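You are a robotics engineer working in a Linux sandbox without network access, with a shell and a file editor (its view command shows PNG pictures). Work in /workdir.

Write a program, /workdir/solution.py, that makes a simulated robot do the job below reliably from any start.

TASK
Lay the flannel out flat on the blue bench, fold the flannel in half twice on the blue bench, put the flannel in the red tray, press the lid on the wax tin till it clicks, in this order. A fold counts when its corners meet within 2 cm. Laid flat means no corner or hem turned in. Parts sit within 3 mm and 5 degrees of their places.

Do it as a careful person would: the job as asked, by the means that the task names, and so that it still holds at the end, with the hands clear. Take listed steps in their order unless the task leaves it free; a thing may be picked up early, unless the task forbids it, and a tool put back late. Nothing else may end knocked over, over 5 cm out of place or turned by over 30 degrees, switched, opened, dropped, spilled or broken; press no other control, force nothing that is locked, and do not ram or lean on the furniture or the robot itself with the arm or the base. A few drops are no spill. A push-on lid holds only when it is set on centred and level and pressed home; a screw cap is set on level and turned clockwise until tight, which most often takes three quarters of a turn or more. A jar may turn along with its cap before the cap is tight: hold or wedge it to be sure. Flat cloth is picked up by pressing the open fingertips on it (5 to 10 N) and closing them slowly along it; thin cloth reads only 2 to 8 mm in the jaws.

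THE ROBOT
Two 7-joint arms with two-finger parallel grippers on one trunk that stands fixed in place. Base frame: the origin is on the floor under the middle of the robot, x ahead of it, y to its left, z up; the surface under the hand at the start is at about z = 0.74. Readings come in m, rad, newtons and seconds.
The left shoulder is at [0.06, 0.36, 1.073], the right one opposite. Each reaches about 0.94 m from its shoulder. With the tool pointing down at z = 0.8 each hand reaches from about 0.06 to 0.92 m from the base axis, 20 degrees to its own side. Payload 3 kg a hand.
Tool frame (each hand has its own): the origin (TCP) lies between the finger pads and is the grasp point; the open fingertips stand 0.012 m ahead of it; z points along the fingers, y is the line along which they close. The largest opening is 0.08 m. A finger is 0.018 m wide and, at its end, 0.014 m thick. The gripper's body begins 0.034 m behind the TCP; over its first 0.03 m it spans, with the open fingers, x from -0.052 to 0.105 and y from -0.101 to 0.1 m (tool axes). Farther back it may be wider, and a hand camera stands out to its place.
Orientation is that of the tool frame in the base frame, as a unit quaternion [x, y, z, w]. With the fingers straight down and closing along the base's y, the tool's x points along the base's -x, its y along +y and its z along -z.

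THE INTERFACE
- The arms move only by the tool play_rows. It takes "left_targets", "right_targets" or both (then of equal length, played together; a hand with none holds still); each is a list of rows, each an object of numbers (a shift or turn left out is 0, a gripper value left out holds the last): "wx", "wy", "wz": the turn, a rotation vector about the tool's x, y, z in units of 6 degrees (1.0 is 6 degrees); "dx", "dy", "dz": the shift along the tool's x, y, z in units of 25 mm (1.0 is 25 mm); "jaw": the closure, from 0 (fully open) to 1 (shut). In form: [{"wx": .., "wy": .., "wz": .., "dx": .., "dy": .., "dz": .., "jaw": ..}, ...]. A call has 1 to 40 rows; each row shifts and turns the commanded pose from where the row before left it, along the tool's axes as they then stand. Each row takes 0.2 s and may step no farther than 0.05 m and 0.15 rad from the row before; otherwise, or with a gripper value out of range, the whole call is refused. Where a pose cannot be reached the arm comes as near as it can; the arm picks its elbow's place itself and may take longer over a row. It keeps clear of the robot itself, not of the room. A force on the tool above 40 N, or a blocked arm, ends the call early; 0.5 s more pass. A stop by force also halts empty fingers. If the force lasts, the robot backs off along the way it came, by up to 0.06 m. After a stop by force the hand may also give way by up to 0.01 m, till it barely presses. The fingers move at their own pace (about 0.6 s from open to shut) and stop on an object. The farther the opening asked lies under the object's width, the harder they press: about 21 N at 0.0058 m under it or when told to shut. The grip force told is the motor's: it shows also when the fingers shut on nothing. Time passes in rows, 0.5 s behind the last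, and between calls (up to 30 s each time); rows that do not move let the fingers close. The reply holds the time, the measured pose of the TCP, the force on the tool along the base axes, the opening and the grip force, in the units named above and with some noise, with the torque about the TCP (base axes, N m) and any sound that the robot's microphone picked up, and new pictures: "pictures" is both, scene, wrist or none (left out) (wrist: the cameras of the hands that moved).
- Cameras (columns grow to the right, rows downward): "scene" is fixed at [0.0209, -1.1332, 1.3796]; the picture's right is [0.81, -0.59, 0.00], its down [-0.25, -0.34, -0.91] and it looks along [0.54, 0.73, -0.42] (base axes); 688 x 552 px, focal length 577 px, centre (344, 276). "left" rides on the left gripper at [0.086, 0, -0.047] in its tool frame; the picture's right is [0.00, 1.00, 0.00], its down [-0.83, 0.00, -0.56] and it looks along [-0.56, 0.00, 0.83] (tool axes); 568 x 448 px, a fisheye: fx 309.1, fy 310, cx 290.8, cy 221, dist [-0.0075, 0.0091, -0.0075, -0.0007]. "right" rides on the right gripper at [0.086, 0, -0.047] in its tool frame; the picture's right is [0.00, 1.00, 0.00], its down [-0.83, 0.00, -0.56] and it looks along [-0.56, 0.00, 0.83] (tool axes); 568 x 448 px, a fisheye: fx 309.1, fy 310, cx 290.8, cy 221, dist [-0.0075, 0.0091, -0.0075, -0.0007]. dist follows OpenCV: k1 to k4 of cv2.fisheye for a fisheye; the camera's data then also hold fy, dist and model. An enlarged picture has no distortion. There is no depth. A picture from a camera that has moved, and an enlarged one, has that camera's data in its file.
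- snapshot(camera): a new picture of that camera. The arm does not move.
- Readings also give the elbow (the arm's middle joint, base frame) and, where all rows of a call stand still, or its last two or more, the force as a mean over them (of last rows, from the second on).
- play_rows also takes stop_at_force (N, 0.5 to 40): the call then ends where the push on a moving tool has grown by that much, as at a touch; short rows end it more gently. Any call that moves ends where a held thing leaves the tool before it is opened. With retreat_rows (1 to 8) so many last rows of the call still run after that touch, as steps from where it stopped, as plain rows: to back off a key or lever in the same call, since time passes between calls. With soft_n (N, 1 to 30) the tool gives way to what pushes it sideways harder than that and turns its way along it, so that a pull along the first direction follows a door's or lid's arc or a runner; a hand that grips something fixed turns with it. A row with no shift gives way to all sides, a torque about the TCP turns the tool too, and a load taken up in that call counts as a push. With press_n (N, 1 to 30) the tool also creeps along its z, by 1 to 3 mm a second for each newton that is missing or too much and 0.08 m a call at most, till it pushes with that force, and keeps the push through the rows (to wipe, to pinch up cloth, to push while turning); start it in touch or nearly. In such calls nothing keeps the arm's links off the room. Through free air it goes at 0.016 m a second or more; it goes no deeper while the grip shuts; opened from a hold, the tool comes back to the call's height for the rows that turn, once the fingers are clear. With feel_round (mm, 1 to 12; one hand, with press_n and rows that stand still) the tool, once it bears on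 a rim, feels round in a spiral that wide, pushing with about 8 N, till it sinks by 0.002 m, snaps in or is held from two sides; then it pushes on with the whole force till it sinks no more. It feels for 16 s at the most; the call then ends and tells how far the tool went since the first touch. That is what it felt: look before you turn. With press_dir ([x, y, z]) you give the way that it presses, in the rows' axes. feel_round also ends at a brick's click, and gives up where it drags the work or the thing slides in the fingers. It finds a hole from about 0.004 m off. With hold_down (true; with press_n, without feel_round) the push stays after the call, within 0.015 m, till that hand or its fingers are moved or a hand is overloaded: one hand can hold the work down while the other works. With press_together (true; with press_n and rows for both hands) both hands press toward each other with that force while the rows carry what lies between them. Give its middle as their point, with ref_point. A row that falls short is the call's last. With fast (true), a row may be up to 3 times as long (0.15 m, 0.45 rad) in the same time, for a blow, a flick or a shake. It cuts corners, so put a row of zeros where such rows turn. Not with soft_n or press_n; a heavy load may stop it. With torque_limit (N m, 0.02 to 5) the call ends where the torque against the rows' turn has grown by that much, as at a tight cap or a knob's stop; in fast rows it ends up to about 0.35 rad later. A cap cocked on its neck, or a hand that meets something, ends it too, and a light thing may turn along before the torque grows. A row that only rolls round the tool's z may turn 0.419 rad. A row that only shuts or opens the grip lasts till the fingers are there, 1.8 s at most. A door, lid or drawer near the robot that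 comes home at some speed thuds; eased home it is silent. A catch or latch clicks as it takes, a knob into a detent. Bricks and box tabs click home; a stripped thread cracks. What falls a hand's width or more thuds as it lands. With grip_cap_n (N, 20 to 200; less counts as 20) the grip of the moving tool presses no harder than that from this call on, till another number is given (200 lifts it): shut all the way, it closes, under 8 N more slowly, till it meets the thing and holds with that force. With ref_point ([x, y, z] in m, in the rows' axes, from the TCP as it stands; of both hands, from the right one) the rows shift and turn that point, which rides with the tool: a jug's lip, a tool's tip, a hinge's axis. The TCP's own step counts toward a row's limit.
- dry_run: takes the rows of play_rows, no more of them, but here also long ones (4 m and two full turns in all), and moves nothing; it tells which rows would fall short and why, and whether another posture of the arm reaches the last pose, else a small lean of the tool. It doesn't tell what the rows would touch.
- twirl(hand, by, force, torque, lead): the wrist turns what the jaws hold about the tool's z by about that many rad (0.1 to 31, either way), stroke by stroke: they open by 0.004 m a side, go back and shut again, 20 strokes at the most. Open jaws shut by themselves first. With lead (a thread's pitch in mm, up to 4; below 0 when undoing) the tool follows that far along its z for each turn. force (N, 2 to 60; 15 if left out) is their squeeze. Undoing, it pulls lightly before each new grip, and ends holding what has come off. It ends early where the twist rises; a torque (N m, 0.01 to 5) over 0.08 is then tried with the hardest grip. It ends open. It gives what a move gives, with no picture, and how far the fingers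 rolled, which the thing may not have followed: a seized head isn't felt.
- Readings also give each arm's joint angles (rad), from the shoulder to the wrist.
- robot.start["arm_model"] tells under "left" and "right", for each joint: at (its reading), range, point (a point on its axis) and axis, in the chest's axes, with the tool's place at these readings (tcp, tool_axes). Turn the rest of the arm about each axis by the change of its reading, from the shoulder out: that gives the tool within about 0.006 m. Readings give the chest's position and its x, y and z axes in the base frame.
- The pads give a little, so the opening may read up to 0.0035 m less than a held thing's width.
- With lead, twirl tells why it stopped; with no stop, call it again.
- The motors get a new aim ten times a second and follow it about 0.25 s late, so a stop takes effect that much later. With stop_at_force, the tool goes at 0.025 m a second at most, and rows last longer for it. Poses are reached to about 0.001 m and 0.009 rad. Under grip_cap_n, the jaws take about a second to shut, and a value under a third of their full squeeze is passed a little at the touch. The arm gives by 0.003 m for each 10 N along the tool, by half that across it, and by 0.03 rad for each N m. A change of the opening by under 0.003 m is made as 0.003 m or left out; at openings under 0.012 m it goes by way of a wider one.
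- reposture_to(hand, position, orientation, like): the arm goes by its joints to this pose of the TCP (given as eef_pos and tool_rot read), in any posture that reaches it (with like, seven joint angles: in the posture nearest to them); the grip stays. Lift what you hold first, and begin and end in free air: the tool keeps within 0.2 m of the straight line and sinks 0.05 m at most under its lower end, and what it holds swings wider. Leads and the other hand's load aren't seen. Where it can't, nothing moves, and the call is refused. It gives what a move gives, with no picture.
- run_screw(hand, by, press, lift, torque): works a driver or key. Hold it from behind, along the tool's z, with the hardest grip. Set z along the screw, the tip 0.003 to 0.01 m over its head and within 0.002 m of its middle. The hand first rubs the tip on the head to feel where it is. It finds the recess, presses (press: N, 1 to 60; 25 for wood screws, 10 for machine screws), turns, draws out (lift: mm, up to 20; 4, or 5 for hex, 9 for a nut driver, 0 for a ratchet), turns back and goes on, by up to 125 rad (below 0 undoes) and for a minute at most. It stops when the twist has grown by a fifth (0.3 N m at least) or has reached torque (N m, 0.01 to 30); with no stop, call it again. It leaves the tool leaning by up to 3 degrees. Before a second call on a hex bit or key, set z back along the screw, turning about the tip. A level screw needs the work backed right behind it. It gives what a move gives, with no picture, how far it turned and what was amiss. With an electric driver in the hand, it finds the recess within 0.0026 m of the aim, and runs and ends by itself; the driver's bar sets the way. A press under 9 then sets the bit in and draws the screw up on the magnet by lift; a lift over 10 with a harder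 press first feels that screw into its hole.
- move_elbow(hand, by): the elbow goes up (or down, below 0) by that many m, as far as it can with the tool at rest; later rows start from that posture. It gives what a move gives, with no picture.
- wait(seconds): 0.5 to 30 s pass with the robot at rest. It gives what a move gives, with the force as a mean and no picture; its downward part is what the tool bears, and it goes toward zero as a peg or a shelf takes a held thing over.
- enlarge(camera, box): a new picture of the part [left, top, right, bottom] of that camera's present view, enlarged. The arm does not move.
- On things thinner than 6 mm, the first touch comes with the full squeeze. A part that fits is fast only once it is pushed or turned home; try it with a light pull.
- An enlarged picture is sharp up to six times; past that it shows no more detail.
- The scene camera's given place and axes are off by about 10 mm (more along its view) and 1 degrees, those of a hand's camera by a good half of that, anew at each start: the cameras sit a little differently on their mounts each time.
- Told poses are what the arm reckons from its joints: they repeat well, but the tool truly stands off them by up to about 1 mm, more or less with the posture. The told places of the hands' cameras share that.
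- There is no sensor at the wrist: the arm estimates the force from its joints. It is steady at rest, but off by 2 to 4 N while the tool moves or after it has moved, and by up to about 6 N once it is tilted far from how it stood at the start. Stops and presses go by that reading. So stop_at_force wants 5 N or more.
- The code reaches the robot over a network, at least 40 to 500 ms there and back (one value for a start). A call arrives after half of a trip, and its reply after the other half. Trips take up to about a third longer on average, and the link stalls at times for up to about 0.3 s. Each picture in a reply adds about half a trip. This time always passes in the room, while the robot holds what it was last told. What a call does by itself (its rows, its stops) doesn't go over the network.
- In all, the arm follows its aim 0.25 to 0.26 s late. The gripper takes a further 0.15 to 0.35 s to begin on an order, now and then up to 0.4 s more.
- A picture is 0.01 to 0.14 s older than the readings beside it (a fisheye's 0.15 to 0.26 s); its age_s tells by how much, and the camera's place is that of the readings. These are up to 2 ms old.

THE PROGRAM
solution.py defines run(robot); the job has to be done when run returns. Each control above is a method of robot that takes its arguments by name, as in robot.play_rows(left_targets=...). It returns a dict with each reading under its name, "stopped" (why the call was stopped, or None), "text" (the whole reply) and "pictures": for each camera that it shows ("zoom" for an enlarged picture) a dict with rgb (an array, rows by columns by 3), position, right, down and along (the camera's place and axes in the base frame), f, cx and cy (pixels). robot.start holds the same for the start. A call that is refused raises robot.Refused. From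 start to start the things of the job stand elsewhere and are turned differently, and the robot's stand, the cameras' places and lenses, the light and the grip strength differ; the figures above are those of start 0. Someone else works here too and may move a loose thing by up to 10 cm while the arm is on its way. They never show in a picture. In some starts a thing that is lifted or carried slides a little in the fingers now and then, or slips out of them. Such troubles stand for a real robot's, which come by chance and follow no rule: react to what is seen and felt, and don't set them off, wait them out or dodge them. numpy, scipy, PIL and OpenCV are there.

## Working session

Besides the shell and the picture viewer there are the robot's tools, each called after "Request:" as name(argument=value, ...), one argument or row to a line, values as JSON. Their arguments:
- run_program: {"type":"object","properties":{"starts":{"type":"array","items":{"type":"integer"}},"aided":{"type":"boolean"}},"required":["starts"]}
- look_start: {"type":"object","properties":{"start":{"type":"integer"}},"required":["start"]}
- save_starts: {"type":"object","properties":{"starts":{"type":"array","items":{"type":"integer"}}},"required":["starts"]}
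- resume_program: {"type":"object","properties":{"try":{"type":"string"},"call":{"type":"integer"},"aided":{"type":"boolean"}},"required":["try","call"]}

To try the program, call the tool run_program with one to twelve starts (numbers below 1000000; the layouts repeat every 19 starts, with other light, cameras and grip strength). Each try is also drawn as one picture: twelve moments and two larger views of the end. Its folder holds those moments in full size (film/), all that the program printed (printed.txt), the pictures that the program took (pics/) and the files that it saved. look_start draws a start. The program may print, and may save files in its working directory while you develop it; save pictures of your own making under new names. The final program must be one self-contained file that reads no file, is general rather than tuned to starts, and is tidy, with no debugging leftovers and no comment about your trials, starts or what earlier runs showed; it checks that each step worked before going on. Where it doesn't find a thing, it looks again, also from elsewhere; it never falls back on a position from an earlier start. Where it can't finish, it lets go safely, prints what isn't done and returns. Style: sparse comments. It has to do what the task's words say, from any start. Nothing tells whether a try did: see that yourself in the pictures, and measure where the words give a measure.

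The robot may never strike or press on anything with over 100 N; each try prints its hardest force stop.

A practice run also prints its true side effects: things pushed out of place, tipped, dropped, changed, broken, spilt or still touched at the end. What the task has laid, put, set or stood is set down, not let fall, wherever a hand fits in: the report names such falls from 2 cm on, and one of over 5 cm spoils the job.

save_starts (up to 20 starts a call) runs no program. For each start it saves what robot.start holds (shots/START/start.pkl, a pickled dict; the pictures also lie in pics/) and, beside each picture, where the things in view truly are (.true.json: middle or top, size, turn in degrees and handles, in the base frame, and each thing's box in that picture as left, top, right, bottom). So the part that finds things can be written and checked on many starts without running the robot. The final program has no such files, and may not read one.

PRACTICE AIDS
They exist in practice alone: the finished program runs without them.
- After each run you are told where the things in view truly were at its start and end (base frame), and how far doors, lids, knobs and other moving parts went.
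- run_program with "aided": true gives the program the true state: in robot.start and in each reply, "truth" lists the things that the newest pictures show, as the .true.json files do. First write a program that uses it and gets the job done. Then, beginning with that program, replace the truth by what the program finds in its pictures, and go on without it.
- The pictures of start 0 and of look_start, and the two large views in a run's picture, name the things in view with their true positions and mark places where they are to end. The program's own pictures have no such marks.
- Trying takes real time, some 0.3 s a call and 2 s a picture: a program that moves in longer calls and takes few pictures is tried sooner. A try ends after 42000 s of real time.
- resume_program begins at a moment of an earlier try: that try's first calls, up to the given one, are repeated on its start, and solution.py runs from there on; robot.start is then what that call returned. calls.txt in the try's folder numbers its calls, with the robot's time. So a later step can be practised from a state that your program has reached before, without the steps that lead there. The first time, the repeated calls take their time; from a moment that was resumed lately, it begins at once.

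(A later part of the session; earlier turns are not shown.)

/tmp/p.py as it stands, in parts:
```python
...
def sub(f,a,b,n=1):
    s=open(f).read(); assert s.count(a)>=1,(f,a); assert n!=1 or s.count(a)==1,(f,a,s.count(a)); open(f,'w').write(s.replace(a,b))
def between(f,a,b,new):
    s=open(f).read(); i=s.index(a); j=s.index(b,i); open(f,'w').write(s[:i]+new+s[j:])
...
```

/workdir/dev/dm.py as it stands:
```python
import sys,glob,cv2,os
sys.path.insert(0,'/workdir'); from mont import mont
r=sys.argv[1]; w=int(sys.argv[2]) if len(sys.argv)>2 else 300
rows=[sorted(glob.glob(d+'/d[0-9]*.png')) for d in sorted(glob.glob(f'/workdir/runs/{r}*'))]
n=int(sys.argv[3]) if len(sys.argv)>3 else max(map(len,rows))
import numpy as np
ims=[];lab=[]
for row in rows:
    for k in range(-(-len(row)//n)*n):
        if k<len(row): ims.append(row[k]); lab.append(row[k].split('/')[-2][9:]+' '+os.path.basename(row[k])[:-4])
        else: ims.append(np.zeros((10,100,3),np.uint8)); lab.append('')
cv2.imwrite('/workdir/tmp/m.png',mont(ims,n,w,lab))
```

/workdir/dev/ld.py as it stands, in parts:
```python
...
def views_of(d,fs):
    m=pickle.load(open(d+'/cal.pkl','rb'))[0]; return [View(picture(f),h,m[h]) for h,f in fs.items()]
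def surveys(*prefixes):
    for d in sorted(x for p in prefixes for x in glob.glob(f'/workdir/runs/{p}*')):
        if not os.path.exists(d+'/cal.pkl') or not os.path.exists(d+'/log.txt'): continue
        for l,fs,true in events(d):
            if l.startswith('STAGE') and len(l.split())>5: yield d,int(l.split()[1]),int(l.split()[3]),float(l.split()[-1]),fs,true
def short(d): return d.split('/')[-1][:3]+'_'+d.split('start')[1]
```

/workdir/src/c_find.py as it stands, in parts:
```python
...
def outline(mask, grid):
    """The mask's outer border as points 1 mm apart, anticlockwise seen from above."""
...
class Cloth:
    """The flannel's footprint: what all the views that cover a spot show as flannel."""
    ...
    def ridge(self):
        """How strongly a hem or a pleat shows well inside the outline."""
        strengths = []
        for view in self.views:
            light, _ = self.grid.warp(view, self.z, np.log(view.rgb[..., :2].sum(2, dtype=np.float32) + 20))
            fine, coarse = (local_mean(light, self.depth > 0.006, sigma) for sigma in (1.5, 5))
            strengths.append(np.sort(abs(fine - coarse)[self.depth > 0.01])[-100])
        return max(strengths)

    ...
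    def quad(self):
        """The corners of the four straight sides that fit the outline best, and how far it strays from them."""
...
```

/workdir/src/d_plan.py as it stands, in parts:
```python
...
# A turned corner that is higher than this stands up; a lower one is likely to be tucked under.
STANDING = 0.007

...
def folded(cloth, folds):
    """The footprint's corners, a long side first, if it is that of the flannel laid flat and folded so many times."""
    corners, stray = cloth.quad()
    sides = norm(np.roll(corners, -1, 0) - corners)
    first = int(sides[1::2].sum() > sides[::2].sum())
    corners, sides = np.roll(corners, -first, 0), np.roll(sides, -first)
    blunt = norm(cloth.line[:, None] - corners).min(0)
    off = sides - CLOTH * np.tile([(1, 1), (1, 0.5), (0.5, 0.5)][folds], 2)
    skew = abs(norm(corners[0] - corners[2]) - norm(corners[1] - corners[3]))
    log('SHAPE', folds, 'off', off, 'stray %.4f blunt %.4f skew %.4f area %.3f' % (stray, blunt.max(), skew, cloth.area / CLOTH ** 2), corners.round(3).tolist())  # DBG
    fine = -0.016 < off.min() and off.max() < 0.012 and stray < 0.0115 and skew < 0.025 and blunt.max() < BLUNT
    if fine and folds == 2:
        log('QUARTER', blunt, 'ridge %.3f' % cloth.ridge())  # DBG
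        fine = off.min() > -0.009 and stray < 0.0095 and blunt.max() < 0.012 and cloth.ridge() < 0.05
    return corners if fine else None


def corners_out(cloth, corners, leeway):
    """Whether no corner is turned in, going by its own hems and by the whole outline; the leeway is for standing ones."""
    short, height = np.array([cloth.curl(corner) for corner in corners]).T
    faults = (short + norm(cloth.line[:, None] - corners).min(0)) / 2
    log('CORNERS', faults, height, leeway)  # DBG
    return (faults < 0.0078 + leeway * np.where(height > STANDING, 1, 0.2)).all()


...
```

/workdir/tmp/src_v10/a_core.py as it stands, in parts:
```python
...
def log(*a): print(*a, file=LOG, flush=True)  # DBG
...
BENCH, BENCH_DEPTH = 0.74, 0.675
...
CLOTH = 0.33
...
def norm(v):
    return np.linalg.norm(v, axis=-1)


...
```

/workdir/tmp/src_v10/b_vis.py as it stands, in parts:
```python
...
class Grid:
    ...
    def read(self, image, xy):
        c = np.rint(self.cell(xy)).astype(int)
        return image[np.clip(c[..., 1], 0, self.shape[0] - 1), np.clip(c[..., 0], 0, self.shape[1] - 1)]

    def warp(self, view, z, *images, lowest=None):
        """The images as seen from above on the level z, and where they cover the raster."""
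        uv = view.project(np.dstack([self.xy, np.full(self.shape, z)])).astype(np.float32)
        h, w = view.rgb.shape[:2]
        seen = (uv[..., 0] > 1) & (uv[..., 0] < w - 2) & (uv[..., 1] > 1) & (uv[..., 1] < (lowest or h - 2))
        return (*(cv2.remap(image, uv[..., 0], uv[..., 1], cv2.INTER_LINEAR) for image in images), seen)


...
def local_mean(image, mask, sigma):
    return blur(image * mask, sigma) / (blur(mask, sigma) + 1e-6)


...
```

```bash
cd /workdir; grep -E "TRUE|SHAPE|CORNERS|HOLD|STAGE|MISHAP" runs/059*/log.txt | uniq | cut -c1-170; python3 dev/dm.py 059 380 4
```

```text
    TRUE [[0.739, -0.248, 0.754], [0.43, -0.257, 0.741], [0.391, 0.059, 0.741], [0.726, 0.076, 0.741]] 1.0 0.754
SHAPE 0 off [ 0.002  -0.0087  0.0037 -0.0007] stray 0.0103 blunt 0.0147 skew 0.0007 area 0.999 [[0.414, -0.272], [0.745, -0.245], [0.723, 0.076], [0.39, 0.056]]
STAGE -1 call 3 area 1.00
HOLD hem  (array([0.6936, 0.0334]), array([-0.9963,  0.0861])) (array([ 0.7079, -0.1971]), array([-0.9961, -0.088 ])) 3.5404202600437884 0.23090301673759503 [-98.4813  91
HOLD over
    TRUE [[0.739, -0.248, 0.754], [0.43, -0.257, 0.741], [0.391, 0.059, 0.741], [0.726, 0.076, 0.741]] 1.0 0.754
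    TRUE [[0.52, -0.258, 0.752], [0.758, -0.227, 0.753], [0.731, 0.097, 0.741], [0.467, 0.053, 0.745]] 0.88 0.759
SHAPE 0 off [-0.0128 -0.0438  0.0017 -0.0286] stray 0.0080 blunt 0.0118 skew 0.0022 area 0.878 [[0.433, 0.047], [0.482, -0.266], [0.767, -0.234], [0.73, 0.096]]
STAGE -1 call 18 area 0.88
HOLD hem  (array([0.7022, 0.0487]), array([-0.9943, -0.1068])) (array([ 0.726 , -0.1792]), array([-0.9984, -0.0559])) 5.9593885717079615 0.2290697210499164 [-89.827   87.
    TRUE [[0.52, -0.258, 0.752], [0.758, -0.227, 0.753], [0.731, 0.097, 0.741], [0.467, 0.053, 0.745]] 0.88 0.759
    TRUE [[0.397, -0.258, 0.741], [0.717, -0.241, 0.753], [0.723, 0.082, 0.741], [0.389, 0.072, 0.742]] 1.0 0.753
SHAPE 0 off [ 0.0031 -0.0033  0.004  -0.0047] stray 0.0087 blunt 0.0119 skew 0.0047 area 1.003 [[0.393, -0.257], [0.726, -0.247], [0.72, 0.079], [0.386, 0.068]]
CORNERS [0.0051 0.0114 0.0022 0.0014] [0.0035 0.0065 0.0008 0.0017] 0.0
STAGE -1 call 38 area 1.00
HOLD whole  (array([ 0.4236, -0.2131]), array([ 1.    , -0.0045])) (array([0.4207, 0.0289]), array([0.9943, 0.1063])) 0.6972715054172909 0.24201629684534437 [-84.5932  89
    TRUE [[0.397, -0.258, 0.741], [0.717, -0.241, 0.753], [0.723, 0.082, 0.741], [0.389, 0.072, 0.742]] 1.0 0.753
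    TRUE [[0.423, -0.265, 0.741], [0.73, -0.231, 0.753], [0.714, 0.094, 0.741], [0.389, 0.063, 0.741]] 0.98 0.756
SHAPE 0 off [-0.0016 -0.0065 -0.0016 -0.0098] stray 0.0080 blunt 0.0116 skew 0.0034 area 0.975 [[0.393, 0.063], [0.416, -0.265], [0.739, -0.237], [0.712, 0.09]]
CORNERS [0.0013 0.0071 0.0112 0.0015] [0.0026 0.0156 0.0067 0.0025] 0.0012
STAGE -1 call 58 area 0.97
HOLD whole again (array([ 0.4469, -0.2196]), array([ 0.989, -0.148])) (array([0.4297, 0.0232]), array([0.9921, 0.1252])) 4.042480982423967 0.24338316263629206 [-86.8491  
HOLD over
    TRUE [[0.423, -0.265, 0.741], [0.73, -0.231, 0.753], [0.714, 0.094, 0.741], [0.389, 0.063, 0.741]] 0.98 0.756
    TRUE [[0.699, -0.245, 0.744], [0.42, -0.268, 0.741], [0.391, 0.068, 0.741], [0.661, 0.083, 0.745]] 0.9 0.757
SHAPE 0 off [ 0.001  -0.0352 -0.0073 -0.03  ] stray 0.0035 blunt 0.0035 skew 0.0002 area 0.898 [[0.389, 0.064], [0.417, -0.266], [0.711, -0.239], [0.688, 0.083]]
STAGE -1 call 73 area 0.90
```

View /workdir/tmp/m.png

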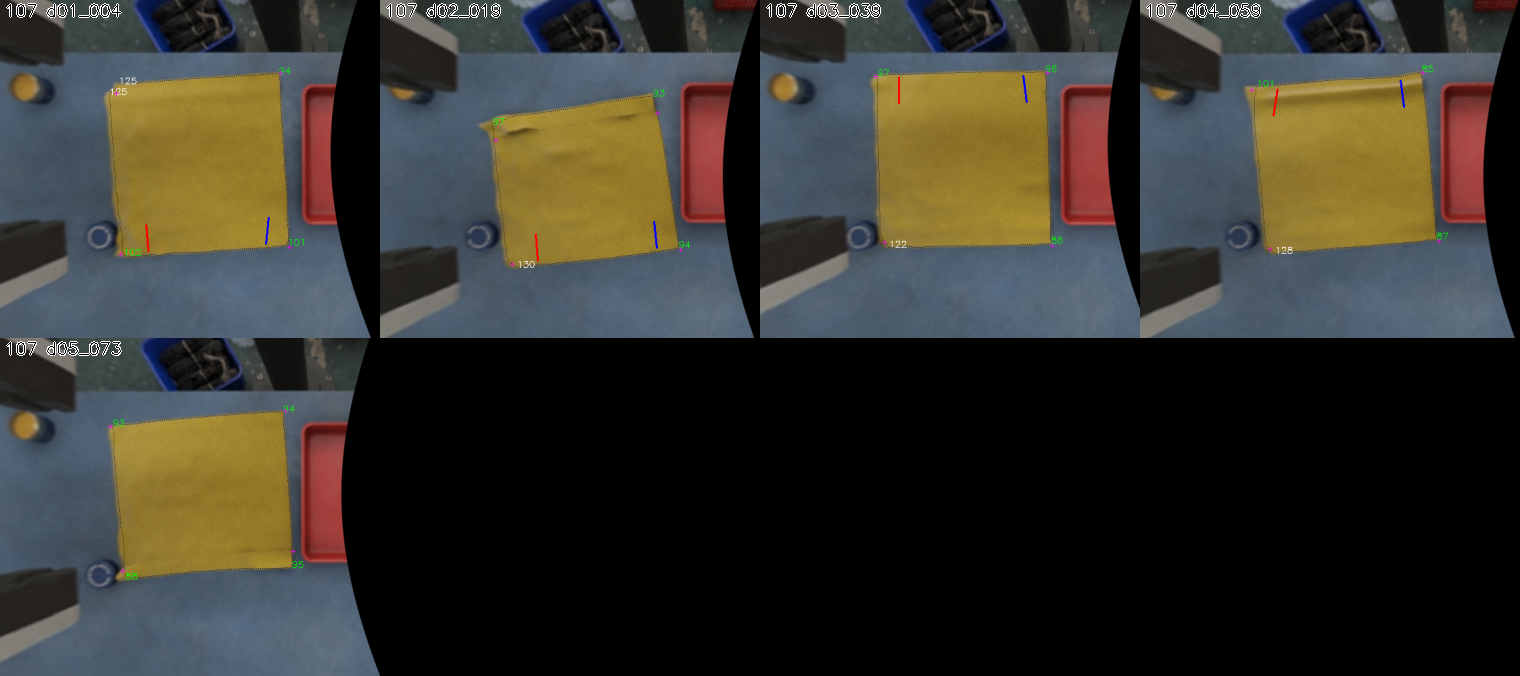

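```bash
cd /workdir; sed -i 's/^STANDING = 0.007/STANDING = 0.0055/' src/d_plan.py; cd dev; cat > hq.py <<'E'
from ld import *
R=[]
for d,st,call,area,fs,true in surveys(*sys.argv[1:]):
    if len(fs)<2 or true is None or not 0.47<area<0.54: continue
    j=norm(true[:,None]-true[None])+np.eye(4); gap=j.min(1).max()
    if st!=1 and gap>0.06: continue
    c=Cloth(views_of(d,fs),BENCH+0.004); cs,stray=c.quad(); s=np.sort(norm(np.roll(cs,-1,0)-cs))-CLOTH*np.array([.5,.5,1,1])
    R.append((gap,'%s st%2d @%3d gaps %s off %s stray %4.1f blunt %4.1f ridge %3.0f'%(short(d),st,call,np.unique(j.min(1)*1e3).round(),(s*1e3).round(),stray*1e3,norm(c.line[:,None]-cs).min(0).max()*1e3,c.ridge()*1e3)))
for r in sorted(R): print(r[1])
E
python3 hq.py 046 055
```

```text
055_95 st 1 @331 gaps [2. 4.] off [-1. -0.  2.  4.] stray  2.7 blunt  3.4 ridge  22
046_88 st 1 @179 gaps [3. 4.] off [-1. -1.  2.  5.] stray  3.4 blunt  4.8 ridge  31
046_82 st 1 @ 63 gaps [2. 4.] off [-10.   1.  -1.   2.] stray  6.6 blunt  5.7 ridge  27
055_97 st 1 @121 gaps [4. 4.] off [-1.  1. -4.  5.] stray  4.1 blunt  5.4 ridge  27
046_80 st 1 @285 gaps [4. 5.] off [-0. -0. -0.  7.] stray  4.1 blunt  5.5 ridge  22
055_104 st 1 @124 gaps [5. 5.] off [-4.  1.  0.  5.] stray  5.3 blunt  5.0 ridge  26
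055_107 st 1 @342 gaps [2. 5.] off [-0.  1.  2.  5.] stray  3.7 blunt  4.5 ridge  22
046_94 st 1 @197 gaps [3. 5.] off [-0.  1. -8.  3.] stray  4.3 blunt  3.5 ridge  23
046_94 st-1 @211 gaps [3. 6.] off [ -3.  -2. -21.   4.] stray 16.8 blunt  8.2 ridge  30
055_103 st 1 @ 57 gaps [5. 6.] off [0. 1. 3. 7.] stray  3.6 blunt  4.2 ridge  24
055_101 st 1 @157 gaps [7.] off [-3.  0.  0.  3.] stray  3.8 blunt  3.1 ridge  23
046_94 st 1 @274 gaps [6. 7.] off [-0.  1.  2.  5.] stray  3.9 blunt  3.5 ridge  23
055_99 st 1 @353 gaps [3. 7.] off [0. 1. 1. 5.] stray  3.2 blunt  3.4 ridge  27
055_109 st 1 @209 gaps [6. 8.] off [-1. -0.  4.  5.] stray  3.0 blunt  4.4 ridge  23
046_92 st 1 @ 87 gaps [4. 8.] off [-2. -0. -0.  4.] stray  3.8 blunt  4.0 ridge  25
055_95 st 1 @110 gaps [3. 8.] off [-2.  1. -3.  4.] stray  5.7 blunt  8.2 ridge  72
055_107 st 1 @119 gaps [6. 8.] off [-1.  2.  5.  5.] stray  3.2 blunt  4.6 ridge  23
055_98 st 1 @257 gaps [7. 9.] off [-0.  2.  0.  5.] stray  2.9 blunt  4.0 ridge  22
046_76 st 1 @260 gaps [3. 9.] off [-0.  0.  2.  2.] stray  4.2 blunt  5.1 ridge  24
046_90 st 1 @296 gaps [8. 9.] off [-5.  1. -2. 10.] stray  7.8 blunt 11.0 ridge  27
046_93 st 1 @210 gaps [ 5. 11.] off [ 0.  1. -1.  2.] stray  4.5 blunt  5.1 ridge  24
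055_111 st 1 @313 gaps [ 6. 11.] off [-0.  1.  3.  6.] stray  4.2 blunt  6.2 ridge  28
055_111 st 1 @462 gaps [ 9. 11.] off [-5.  3.  0.  2.] stray  7.0 blunt  9.9 ridge  40
055_109 st 1 @149 gaps [11. 12.] off [-1.  1. -6. 11.] stray  8.2 blunt 12.2 ridge  28
055_95 st 1 @201 gaps [12. 14.] off [ -5.   3. -10.  12.] stray  7.0 blunt  8.1 ridge  25
046_93 st 1 @274 gaps [ 6. 14.] off [ 0.  1. -1.  7.] stray  5.6 blunt  7.7 ridge  25
046_80 st 1 @130 gaps [ 9. 16.] off [-6.  3.  4. 11.] stray  9.2 blunt 12.0 ridge  83
055_109 st 1 @469 gaps [ 6. 18.] off [-1.  1.  5.  6.] stray  4.0 blunt  5.3 ridge  22
046_78 st 1 @250 gaps [ 8. 18.] off [0. 3. 3. 3.] stray  3.9 blunt  4.4 ridge  23
055_99 st 1 @244 gaps [14. 19.] off [-3.  3.  1. 10.] stray  8.9 blunt  9.8 ridge  90
055_109 st 1 @373 gaps [ 6. 22.] off [-2.  0.  1.  3.] stray  3.7 blunt  4.9 ridge  47
046_79 st 1 @236 gaps [ 3. 23.] off [ 1.  1. -1.  2.] stray  3.2 blunt  4.4 ridge  70
055_109 st-1 @433 gaps [16. 30.] off [-3.  1.  5. 15.] stray 13.6 blunt 17.4 ridge  48
055_113 st-1 @169 gaps [13. 34.] off [-6. -0. -0.  7.] stray  9.0 blunt 11.9 ridge 1354
```

```bash
cd /workdir/dev; cat > rm.py <<'E'
from ld import *
R=[]
for d,st,call,area,fs,true in surveys(*sys.argv[1:]):
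    if len(fs)<2 or st<1: continue
    c=Cloth(views_of(d,fs),BENCH+0.002*(st+1)); o=[]
    for view in c.views:
        light,_=c.grid.warp(view,c.z,np.log(view.rgb[...,:2].sum(2,dtype=np.float32)+20))
        f,k=(local_mean(light,c.depth>0.006,s) for s in (1.5,5)); e=np.sort(abs(f-k)[c.depth>0.01]); o.append((e[-100],np.median(e),np.exp(np.median(light[c.depth>0.01]))))
    a=max(o); R.append((a[0],'%s st%d %.0f med %.1f ratio %.1f L%.0f'%(short(d),st,a[0]*1e3,a[1]*1e3,a[0]/a[1],a[2])))
R=sorted(R); print('; '.join(r[1] for r in R[:6]+R[len(R)//2:len(R)//2+4]+R[-24:])); print(np.percentile([float(r[1].split()[4]) for r in R],[0,10,50,90,100]))
E
python3 rm.py 035 04 055
```

```text
035_42 st1 19 med 4.2 ratio 4.6 L302; 055_98 st2 20 med 4.4 ratio 4.4 L387; 055_107 st2 20 med 4.8 ratio 4.1 L304; 035_55 st1 20 med 4.4 ratio 4.5 L316; 055_95 st2 20 med 5.1 ratio 3.9 L350; 055_109 st2 21 med 4.9 ratio 4.2 L307; 055_95 st1 25 med 5.1 ratio 4.9 L313; 055_111 st2 25 med 5.8 ratio 4.3 L285; 035_38 st2 25 med 4.4 ratio 5.7 L286; 035_43 st2 25 med 6.0 ratio 4.2 L271; 046_88 st2 28 med 6.6 ratio 4.2 L295; 055_111 st1 28 med 5.8 ratio 4.8 L269; 055_97 st2 28 med 6.5 ratio 4.2 L299; 035_43 st1 28 med 5.7 ratio 4.9 L298; 055_109 st1 28 med 5.3 ratio 5.3 L265; 045_58 st1 28 med 6.0 ratio 4.7 L273; 045_58 st1 28 med 6.1 ratio 4.7 L269; 035_45 st1 29 med 6.2 ratio 4.8 L309; 046_88 st1 31 med 6.4 ratio 4.8 L259; 045_59 st1 32 med 7.1 ratio 4.5 L236; 045_59 st1 33 med 7.0 ratio 4.7 L246; 055_98 st3 35 med 5.1 ratio 7.0 L302; 035_52 st1 39 med 6.5 ratio 5.9 L298; 055_111 st1 40 med 5.8 ratio 6.8 L238; 055_109 st1 47 med 5.2 ratio 8.9 L282; 045_58 st1 55 med 4.5 ratio 12.1 L291; 035_47 st1 56 med 5.7 ratio 9.9 L306; 045_58 st2 62 med 4.7 ratio 13.0 L318; 045_58 st1 68 med 4.6 ratio 14.7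 L304; 046_79 st1 70 med 5.7 ratio 12.4 L250; 055_95 st1 72 med 4.4 ratio 16.4 L290; 046_80 st1 83 med 5.4 ratio 15.4 L255; 055_99 st1 90 med 5.5 ratio 16.2 L264; 055_109 st3 110 med 6.6 ratio 16.7 L276
[4.1 4.5 5.3 6.2 7.1]
```

```bash
cd /workdir; python3 - <<'E'
exec(open('/tmp/p.py').read())
sub(C,'"""How strongly a hem or a pleat shows well inside the outline."""','"""How many times stronger than the weave a hem or a pleat shows well inside the outline."""')
sub(C,'''            strengths.append(np.sort(abs(fine - coarse)[self.depth > 0.01])[-100])
''','''            detail = np.sort(abs(fine - coarse)[self.depth > 0.01])
            strengths.append(detail[-100] / np.median(detail))
''')
between(D,'    if fine and folds == 2:','def corners_out','''    if folds == 2:
        fine = fine and off.min() > -0.009 and stray < 0.0095 and blunt.max() < 0.012
    fine and folds and log('RIDGE %.1f' % cloth.ridge(), blunt)  # DBG
    return corners if fine and (folds == 0 or cloth.ridge() < 8) else None


''')
E
dev/build.sh; sed -n '/^def folded/,/^def corners_out/p' src/d_plan.py; python3 dev/fakebot.py 18 13 4 2>&1 | tail -6
```

```text
1824 solution.py
def folded(cloth, folds):
    """The footprint's corners, a long side first, if it is that of the flannel laid flat and folded so many times."""
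    corners, stray = cloth.quad()
    sides = norm(np.roll(corners, -1, 0) - corners)
    first = int(sides[1::2].sum() > sides[::2].sum())
    corners, sides = np.roll(corners, -first, 0), np.roll(sides, -first)
    blunt = norm(cloth.line[:, None] - corners).min(0)
    off = sides - CLOTH * np.tile([(1, 1), (1, 0.5), (0.5, 0.5)][folds], 2)
    skew = abs(norm(corners[0] - corners[2]) - norm(corners[1] - corners[3]))
    log('SHAPE', folds, 'off', off, 'stray %.4f blunt %.4f skew %.4f area %.3f' % (stray, blunt.max(), skew, cloth.area / CLOTH ** 2), corners.round(3).tolist())  # DBG
    fine = -0.016 < off.min() and off.max() < 0.012 and stray < 0.0115 and skew < 0.025 and blunt.max() < BLUNT
    if folds == 2:
        fine = fine and off.min() > -0.009 and stray < 0.0095 and blunt.max() < 0.012
    fine and folds and log('RIDGE %.1f' % cloth.ridge(), blunt)  # DBG
    return corners if fine and (folds == 0 or cloth.ridge() < 8) else None


def corners_out(cloth, corners, leeway):
Stopped: the flannel would not come right. Not done: the first fold, the second fold, putting it in the tray, pressing the lid on.
18 t 1821 cpu 151 reach=0.005 gap=0.04 arm=0.129 yaw=-132.118 room=1 reach@=121 -1 -1 -1 0 -1 0 -1 0 -1 0 -1 0 -1 0 -1 0 -1 0 -1 0 -1 0 -1 0 -1 0 -1 0 -1 0 -1 0 -1 0 -1 0 -1 0 -1 0 -1 0 -1 0 -1 0 -1 0 -1 0 -1 0 -1 0 -1 0 -1 0 -1 0
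Stopped: the flannel would not come right. Not done: the first fold, the second fold, putting it in the tray, pressing the lid on.
13 t 1794 cpu 135 reach=0.001 gap=0.032 arm=0.13 yaw=-95.611 room=1 reach@=88 -1 -1 -1 0 -1 0 -1 0 -1 0 -1 0 -1 0 -1 0 -1 0 -1 0 -1 0 -1 0 -1 0 -1 0 -1 0 -1 0 -1 0 -1 0 -1 0 -1 0 -1 0 -1 0 -1 0 -1 0 -1 0 -1 0 -1 0 -1 0 -1 0 -1 0
Stopped: the flannel would not come right. Not done: the first fold, the second fold, putting it in the tray, pressing the lid on.
4 t 1775 cpu 150 reach=0.001 gap=0.047 arm=0.143 yaw=-85.655 room=1 reach@=126 -1 -1 -1 0 -1 0 -1 0 -1 0 -1 0 -1 0 -1 0 -1 0 -1 0 -1 0 -1 0 -1 0 -1 0 -1 0 -1 0 -1 0 -1 0 -1 0 -1 0 -1 0 -1 0 -1 0 -1 0 -1 0 -1 0 -1 0 -1 0 -1 0 -1 0
```

```bash
cd /workdir; sed -i 's|detail\[-100\] / np.median(detail)|detail[-100] / max(np.median(detail), 0.0053)|' src/c_find.py; dev/build.sh; python3 dev/fakebot.py 18 13 4 2>&1 | tail -6 | cut -c1-200; grep -n "truth" solution.py | grep -v DBG
```

```text
1824 solution.py
The flannel lies folded in the tray and the lid has clicked home.
18 t 255 cpu 24 reach=0.001 gap=0.021 arm=0.084 yaw=-105.084 room=1 reach@=121 -1 -1 -1 0 1 2 3 E {}
The flannel lies folded in the tray and the lid has clicked home.
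13 t 247 cpu 21 reach=0.002 gap=0.026 arm=0.093 yaw=-95.657 room=1 reach@=135 -1 -1 -1 0 1 2 3 E {}
The flannel lies folded in the tray and the lid has clicked home.
4 t 259 cpu 24 reach=0.001 gap=0.026 arm=0.096 yaw=-90.644 room=1 reach@=126 -1 -1 -1 0 1 2 3 E {}
```

Request:
run_program(
  starts=[114,115,118,119,121,124,125,127,128,129,131,132],
)

```text
start 114: the program ran to its end; ended at 565 s after 214 calls; force stops 0; side effects: none; picture: runs/060_start114/film.png
truly, at the start (base frame, m): flannel middle [0.463, -0.04, 0.761], its own corners [[0.476, -0.032, 0.741], [0.558, -0.106, 0.741], [0.484, -0.158, 0.741], [0.381, 0.052, 0.742]], 31% lying open; blue bench top [0.598, -0.15, 0.74], turned -90.0 degrees; red tray top [0.45, 0.28, 0.744], turned -90.0 degrees; wax tin middle [0.358, -0.33, 0.753], turned -133.0 degrees; wax tin lid middle [0.617, -0.331, 0.746], turned -179.0 degrees; red tray middle [0.45, 0.28, 0.755], turned -90.0 degrees
truly, at the end (base frame, m): flannel middle [0.43, 0.273, 0.747], its own corners [[0.353, 0.196, 0.753], [0.353, 0.193, 0.745], [0.349, 0.193, 0.747], [0.347, 0.197, 0.748]], 27% lying open; blue bench top [0.598, -0.15, 0.74], turned -90.0 degrees; red tray top [0.45, 0.28, 0.744], turned -90.0 degrees; wax tin middle [0.358, -0.331, 0.753], turned -133.0 degrees; wax tin lid middle [0.358, -0.331, 0.764], turned -178.0 degrees; red tray middle [0.45, 0.28, 0.755], turned -90.0 degrees
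The flannel lies folded in the tray and the lid has clicked home.

start 115: the program ran to its end; ended at 312 s after 134 calls; force stops 0; side effects: none; picture: runs/060_start115/film.png
truly, at the start (base frame, m): flannel middle [0.579, -0.124, 0.76], its own corners [[0.592, -0.132, 0.741], [0.626, -0.227, 0.741], [0.56, -0.239, 0.741], [0.504, 0.028, 0.741]], 33% lying open; blue bench top [0.698, -0.2, 0.74], turned -90.0 degrees; red tray top [0.55, 0.23, 0.744], turned -90.0 degrees; wax tin middle [0.432, -0.412, 0.753], turned 103.0 degrees; wax tin lid middle [0.542, -0.353, 0.746], turned -97.0 degrees; red tray middle [0.55, 0.23, 0.755], turned -90.0 degrees
truly, at the end (base frame, m): flannel middle [0.533, 0.225, 0.747], its own corners [[0.46, 0.147, 0.761], [0.457, 0.147, 0.745], [0.453, 0.144, 0.747], [0.452, 0.147, 0.748]], 25% lying open; blue bench top [0.698, -0.2, 0.74], turned -90.0 degrees; red tray top [0.55, 0.23, 0.744], turned -90.0 degrees; wax tin middle [0.432, -0.412, 0.753], turned 103.0 degrees; wax tin lid middle [0.432, -0.412, 0.764], turned -97.0 degrees; red tray middle [0.55, 0.23, 0.755], turned -90.0 degrees
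The flannel lies folded in the tray and the lid has clicked home.

start 118: the program ran to its end; ended at 2233 s after 921 calls; force stops 1, the hardest at 40 N; side effects: none; picture: runs/060_start118/film.png
truly, at the start (base frame, m): flannel middle [0.476, -0.074, 0.761], its own corners [[0.494, -0.081, 0.741], [0.528, -0.174, 0.741], [0.436, -0.155, 0.741], [0.43, 0.077, 0.741]], 29% lying open; blue bench top [0.598, -0.2, 0.74], turned -90.0 degrees; red tray top [0.45, 0.23, 0.744], turned -90.0 degrees; wax tin middle [0.423, -0.297, 0.753], turned 60.0 degrees; wax tin lid middle [0.408, -0.439, 0.746], turned 87.0 degrees; red tray middle [0.45, 0.23, 0.755], turned -90.0 degrees
truly, at the end (base frame, m): flannel middle [0.436, 0.23, 0.747], its own corners [[0.352, 0.159, 0.758], [0.357, 0.154, 0.745], [0.349, 0.155, 0.748], [0.348, 0.163, 0.748]], 27% lying open; blue bench top [0.598, -0.2, 0.74], turned -90.0 degrees; red tray top [0.45, 0.232, 0.744], turned -91.0 degrees; wax tin middle [0.423, -0.296, 0.753], turned 61.0 degrees; wax tin lid middle [0.423, -0.296, 0.764], turned 89.0 degrees; red tray middle [0.45, 0.232, 0.755], turned -91.0 degrees
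The flannel lies folded in the tray and the lid has clicked home.

start 119: the program ran to its end; ended at 417 s after 198 calls; force stops 0; side effects: none; picture: runs/060_start119/film.png
truly, at the start (base frame, m): flannel middle [0.495, -0.135, 0.761], its own corners [[0.512, -0.131, 0.741], [0.562, -0.225, 0.741], [0.474, -0.222, 0.741], [0.453, -0.002, 0.741]], 30% lying open; blue bench top [0.648, -0.2, 0.74], turned -90.0 degrees; red tray top [0.5, 0.23, 0.744], turned -90.0 degrees; wax tin middle [0.737, -0.397, 0.753], turned -123.0 degrees; wax tin lid middle [0.394, -0.346, 0.746], turned -158.0 degrees; red tray middle [0.5, 0.23, 0.755], turned -90.0 degrees
truly, at the end (base frame, m): flannel middle [0.481, 0.226, 0.748], its own corners [[0.408, 0.148, 0.745], [0.398, 0.15, 0.745], [0.397, 0.151, 0.746], [0.401, 0.151, 0.752]], 26% lying open; blue bench top [0.648, -0.2, 0.74], turned -90.0 degrees; red tray top [0.5, 0.23, 0.744], turned -90.0 degrees; wax tin middle [0.74, -0.398, 0.753], turned -122.0 degrees; wax tin lid middle [0.74, -0.398, 0.764], turned -156.0 degrees; red tray middle [0.5, 0.23, 0.755], turned -90.0 degrees
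The flannel lies folded in the tray and the lid has clicked home.

start 121: the program ran to its end; ended at 1075 s after 488 calls; force stops 15, the hardest at 40 N; side effects: none; picture: runs/060_start121/film.png
truly, at the start (base frame, m): flannel middle [0.502, -0.189, 0.758], its own corners [[0.524, -0.193, 0.741], [0.604, -0.251, 0.743], [0.512, -0.291, 0.741], [0.416, -0.132, 0.741]], 27% lying open; blue bench top [0.648, -0.2, 0.74], turned -90.0 degrees; red tray top [0.5, 0.23, 0.744], turned -90.0 degrees; wax tin middle [0.474, -0.463, 0.753], turned -138.0 degrees; wax tin lid middle [0.661, -0.418, 0.746], turned -74.0 degrees; red tray middle [0.5, 0.23, 0.755], turned -90.0 degrees
truly, at the end (base frame, m): flannel middle [0.48, 0.224, 0.747], its own corners [[0.399, 0.145, 0.747], [0.397, 0.146, 0.748], [0.402, 0.145, 0.75], [0.402, 0.147, 0.745]], 27% lying open; blue bench top [0.648, -0.2, 0.74], turned -90.0 degrees; red tray top [0.5, 0.23, 0.744], turned -90.0 degrees; wax tin middle [0.475, -0.463, 0.753], turned -138.0 degrees; wax tin lid middle [0.475, -0.463, 0.764], turned -74.0 degrees; red tray middle [0.5, 0.23, 0.755], turned -90.0 degrees
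The flannel lies folded in the tray and the lid has clicked home.

start 124: the program ran to its end; ended at 337 s after 159 calls; force stops 0; side effects: none; picture: runs/060_start124/film.png
truly, at the start (base frame, m): flannel middle [0.509, -0.076, 0.758], its own corners [[0.52, -0.079, 0.741], [0.603, -0.141, 0.741], [0.531, -0.194, 0.741], [0.388, 0.031, 0.741]], 32% lying open; blue bench top [0.697, -0.2, 0.74], turned -90.0 degrees; red tray top [0.55, 0.23, 0.744], turned -90.0 degrees; wax tin middle [0.478, -0.474, 0.753], turned 94.0 degrees; wax tin lid middle [0.632, -0.371, 0.746], turned -74.0 degrees; red tray middle [0.55, 0.23, 0.755], turned -90.0 degrees
truly, at the end (base frame, m): flannel middle [0.529, 0.226, 0.747], its own corners [[0.447, 0.15, 0.753], [0.452, 0.148, 0.745], [0.444, 0.15, 0.746], [0.444, 0.153, 0.748]], 27% lying open; blue bench top [0.697, -0.2, 0.74], turned -90.0 degrees; red tray top [0.55, 0.23, 0.744], turned -90.0 degrees; wax tin middle [0.48, -0.475, 0.753], turned 96.0 degrees; wax tin lid middle [0.48, -0.475, 0.764], turned -72.0 degrees; red tray middle [0.55, 0.23, 0.755], turned -90.0 degrees
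The flannel lies folded in the tray and the lid has clicked home.

start 125: the program ran to its end; ended at 743 s after 333 calls; force stops 1, the hardest at 40 N; side effects: none; picture: runs/060_start125/film.png
truly, at the start (base frame, m): flannel middle [0.503, -0.132, 0.761], its own corners [[0.528, -0.138, 0.741], [0.59, -0.207, 0.741], [0.501, -0.251, 0.741], [0.433, -0.018, 0.741]], 30% lying open; blue bench top [0.697, -0.2, 0.74], turned -90.0 degrees; red tray top [0.55, 0.23, 0.744], turned -90.0 degrees; wax tin middle [0.71, -0.318, 0.753], turned 97.0 degrees; wax tin lid middle [0.695, -0.444, 0.746], turned -112.0 degrees; red tray middle [0.55, 0.23, 0.755], turned -90.0 degrees
truly, at the end (base frame, m): flannel middle [0.527, 0.225, 0.748], its own corners [[0.448, 0.144, 0.747], [0.451, 0.147, 0.745], [0.45, 0.142, 0.752], [0.446, 0.146, 0.752]], 27% lying open; blue bench top [0.697, -0.2, 0.74], turned -90.0 degrees; red tray top [0.55, 0.23, 0.744], turned -90.0 degrees; wax tin middle [0.712, -0.318, 0.753], turned 98.0 degrees; wax tin lid middle [0.712, -0.318, 0.764], turned -111.0 degrees; red tray middle [0.55, 0.23, 0.755], turned -90.0 degrees
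The flannel lies folded in the tray and the lid has clicked home.

start 127: the program ran to its end; ended at 2404 s after 1025 calls; force stops 2, the hardest at 40 N; side effects: none; picture: runs/060_start127/film.png
truly, at the start (base frame, m): flannel middle [0.578, -0.205, 0.761], its own corners [[0.602, -0.215, 0.741], [0.683, -0.254, 0.741], [0.61, -0.3, 0.741], [0.438, -0.132, 0.741]], 33% lying open; blue bench top [0.748, -0.3, 0.74], turned -90.0 degrees; red tray top [0.6, 0.13, 0.744], turned -90.0 degrees; wax tin middle [0.632, -0.435, 0.753], turned 69.0 degrees; wax tin lid middle [0.747, -0.594, 0.746], turned -99.0 degrees; red tray middle [0.6, 0.13, 0.755], turned -90.0 degrees
truly, at the end (base frame, m): flannel middle [0.634, -0.214, 0.742], its own corners [[0.744, -0.008, 0.747], [0.432, -0.11, 0.757], [0.528, -0.423, 0.748], [0.839, -0.32, 0.741]], 99% lying open; blue bench top [0.748, -0.3, 0.74], turned -90.0 degrees; red tray top [0.6, 0.131, 0.744], turned -90.0 degrees; wax tin middle [0.632, -0.435, 0.753], turned 69.0 degrees; wax tin lid middle [0.747, -0.594, 0.746], turned -99.0 degrees; red tray middle [0.6, 0.131, 0.755], turned -90.0 degrees
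Stopped: the flannel would not come right. Not done: laying the flannel flat, the first fold, the second fold, putting it in the tray, pressing the lid on.

start 128: the program ran to its end; ended at 907 s after 379 calls; force stops 0; side effects: none; picture: runs/060_start128/film.png
truly, at the start (base frame, m): flannel middle [0.582, -0.121, 0.758], its own corners [[0.61, -0.129, 0.741], [0.657, -0.208, 0.744], [0.556, -0.22, 0.741], [0.519, -0.07, 0.741]], 24% lying open; blue bench top [0.748, -0.25, 0.74], turned -90.0 degrees; red tray top [0.6, 0.18, 0.744], turned -90.0 degrees; wax tin middle [0.615, -0.327, 0.753], turned 140.0 degrees; wax tin lid middle [0.532, -0.468, 0.746], turned 126.0 degrees; red tray middle [0.6, 0.18, 0.755], turned -90.0 degrees
truly, at the end (base frame, m): flannel middle [0.581, 0.174, 0.747], its own corners [[0.504, 0.093, 0.752], [0.505, 0.096, 0.745], [0.501, 0.095, 0.747], [0.498, 0.095, 0.748]], 27% lying open; blue bench top [0.748, -0.25, 0.74], turned -90.0 degrees; red tray top [0.6, 0.18, 0.744], turned -90.0 degrees; wax tin middle [0.616, -0.327, 0.753], turned 140.0 degrees; wax tin lid middle [0.616, -0.327, 0.764], turned 123.0 degrees; red tray middle [0.6, 0.18, 0.755], turned -90.0 degrees
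The flannel lies folded in the tray and the lid has clicked home.

start 129: the program ran to its end; ended at 2394 s after 1041 calls; force stops 4, the hardest at 40 N; side effects: none; picture: runs/060_start129/film.png
truly, at the start (base frame, m): flannel middle [0.553, -0.104, 0.761], its own corners [[0.562, -0.103, 0.741], [0.639, -0.179, 0.741], [0.566, -0.218, 0.741], [0.482, -0.028, 0.741]], 29% lying open; blue bench top [0.648, -0.2, 0.74], turned -90.0 degrees; red tray top [0.5, 0.23, 0.744], turned -90.0 degrees; wax tin middle [0.621, -0.433, 0.753], turned 10.0 degrees; wax tin lid middle [0.437, -0.407, 0.746], turned 22.0 degrees; red tray middle [0.5, 0.23, 0.755], turned -90.0 degrees
truly, at the end (base frame, m): flannel middle [0.523, -0.134, 0.742], its own corners [[0.692, -0.298, 0.744], [0.688, 0.032, 0.746], [0.352, 0.024, 0.747], [0.393, -0.251, 0.751]], 94% lying open; blue bench top [0.648, -0.2, 0.74], turned -90.0 degrees; red tray top [0.5, 0.23, 0.744], turned -90.0 degrees; wax tin middle [0.621, -0.433, 0.753], turned 10.0 degrees; wax tin lid middle [0.437, -0.407, 0.746], turned 22.0 degrees; red tray middle [0.5, 0.23, 0.755], turned -90.0 degrees
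Stopped: the flannel would not come right. Not done: laying the flannel flat, the first fold, the second fold, putting it in the tray, pressing the lid on.

start 131: the program ran to its end; ended at 596 s after 257 calls; force stops 3, the hardest at 40 N; side effects: none; picture: runs/060_start131/film.png
truly, at the start (base frame, m): flannel middle [0.447, -0.098, 0.76], its own corners [[0.473, -0.087, 0.741], [0.549, -0.155, 0.741], [0.458, -0.193, 0.741], [0.312, -0.019, 0.741]], 34% lying open; blue bench top [0.598, -0.15, 0.74], turned -90.0 degrees; red tray top [0.45, 0.28, 0.744], turned -90.0 degrees; wax tin middle [0.416, -0.295, 0.753], turned 72.0 degrees; wax tin lid middle [0.515, -0.375, 0.746], turned -102.0 degrees; red tray middle [0.45, 0.28, 0.755], turned -90.0 degrees
truly, at the end (base frame, m): flannel middle [0.431, 0.273, 0.747], its own corners [[0.352, 0.192, 0.747], [0.349, 0.194, 0.748], [0.354, 0.196, 0.751], [0.354, 0.193, 0.745]], 27% lying open; blue bench top [0.598, -0.15, 0.74], turned -90.0 degrees; red tray top [0.45, 0.28, 0.744], turned -90.0 degrees; wax tin middle [0.417, -0.296, 0.753], turned 73.0 degrees; wax tin lid middle [0.417, -0.296, 0.764], turned -102.0 degrees; red tray middle [0.45, 0.28, 0.755], turned -90.0 degrees
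The flannel lies folded in the tray and the lid has clicked home.

start 132: the program ran to its end; ended at 2522 s after 1149 calls; force stops 49, the hardest at 40 N; side effects: none; picture: runs/060_start132/film.png
truly, at the start (base frame, m): flannel middle [0.443, -0.053, 0.758], its own corners [[0.453, -0.06, 0.741], [0.526, -0.131, 0.741], [0.448, -0.165, 0.741], [0.34, 0.054, 0.741]], 33% lying open; blue bench top [0.598, -0.15, 0.74], turned -90.0 degrees; red tray top [0.45, 0.28, 0.744], turned -90.0 degrees; wax tin middle [0.374, -0.206, 0.753], turned 161.0 degrees; wax tin lid middle [0.389, -0.34, 0.746], turned 64.0 degrees; red tray middle [0.45, 0.28, 0.755], turned -90.0 degrees
truly, at the end (base frame, m): flannel middle [0.45, -0.068, 0.742], its own corners [[0.285, 0.102, 0.741], [0.609, 0.084, 0.76], [0.613, -0.238, 0.741], [0.279, -0.235, 0.741]], 100% lying open; blue bench top [0.598, -0.15, 0.74], turned -90.0 degrees; red tray top [0.45, 0.28, 0.744], turned -90.0 degrees; wax tin middle [0.659, -0.176, 0.753], turned -159.0 degrees; wax tin lid middle [0.389, -0.34, 0.746], turned 64.0 degrees; red tray middle [0.45, 0.28, 0.755], turned -90.0 degrees
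Stopped: the flannel would not come right. Not done: laying the flannel flat, the first fold, the second fold, putting it in the tray, pressing the lid on.
```

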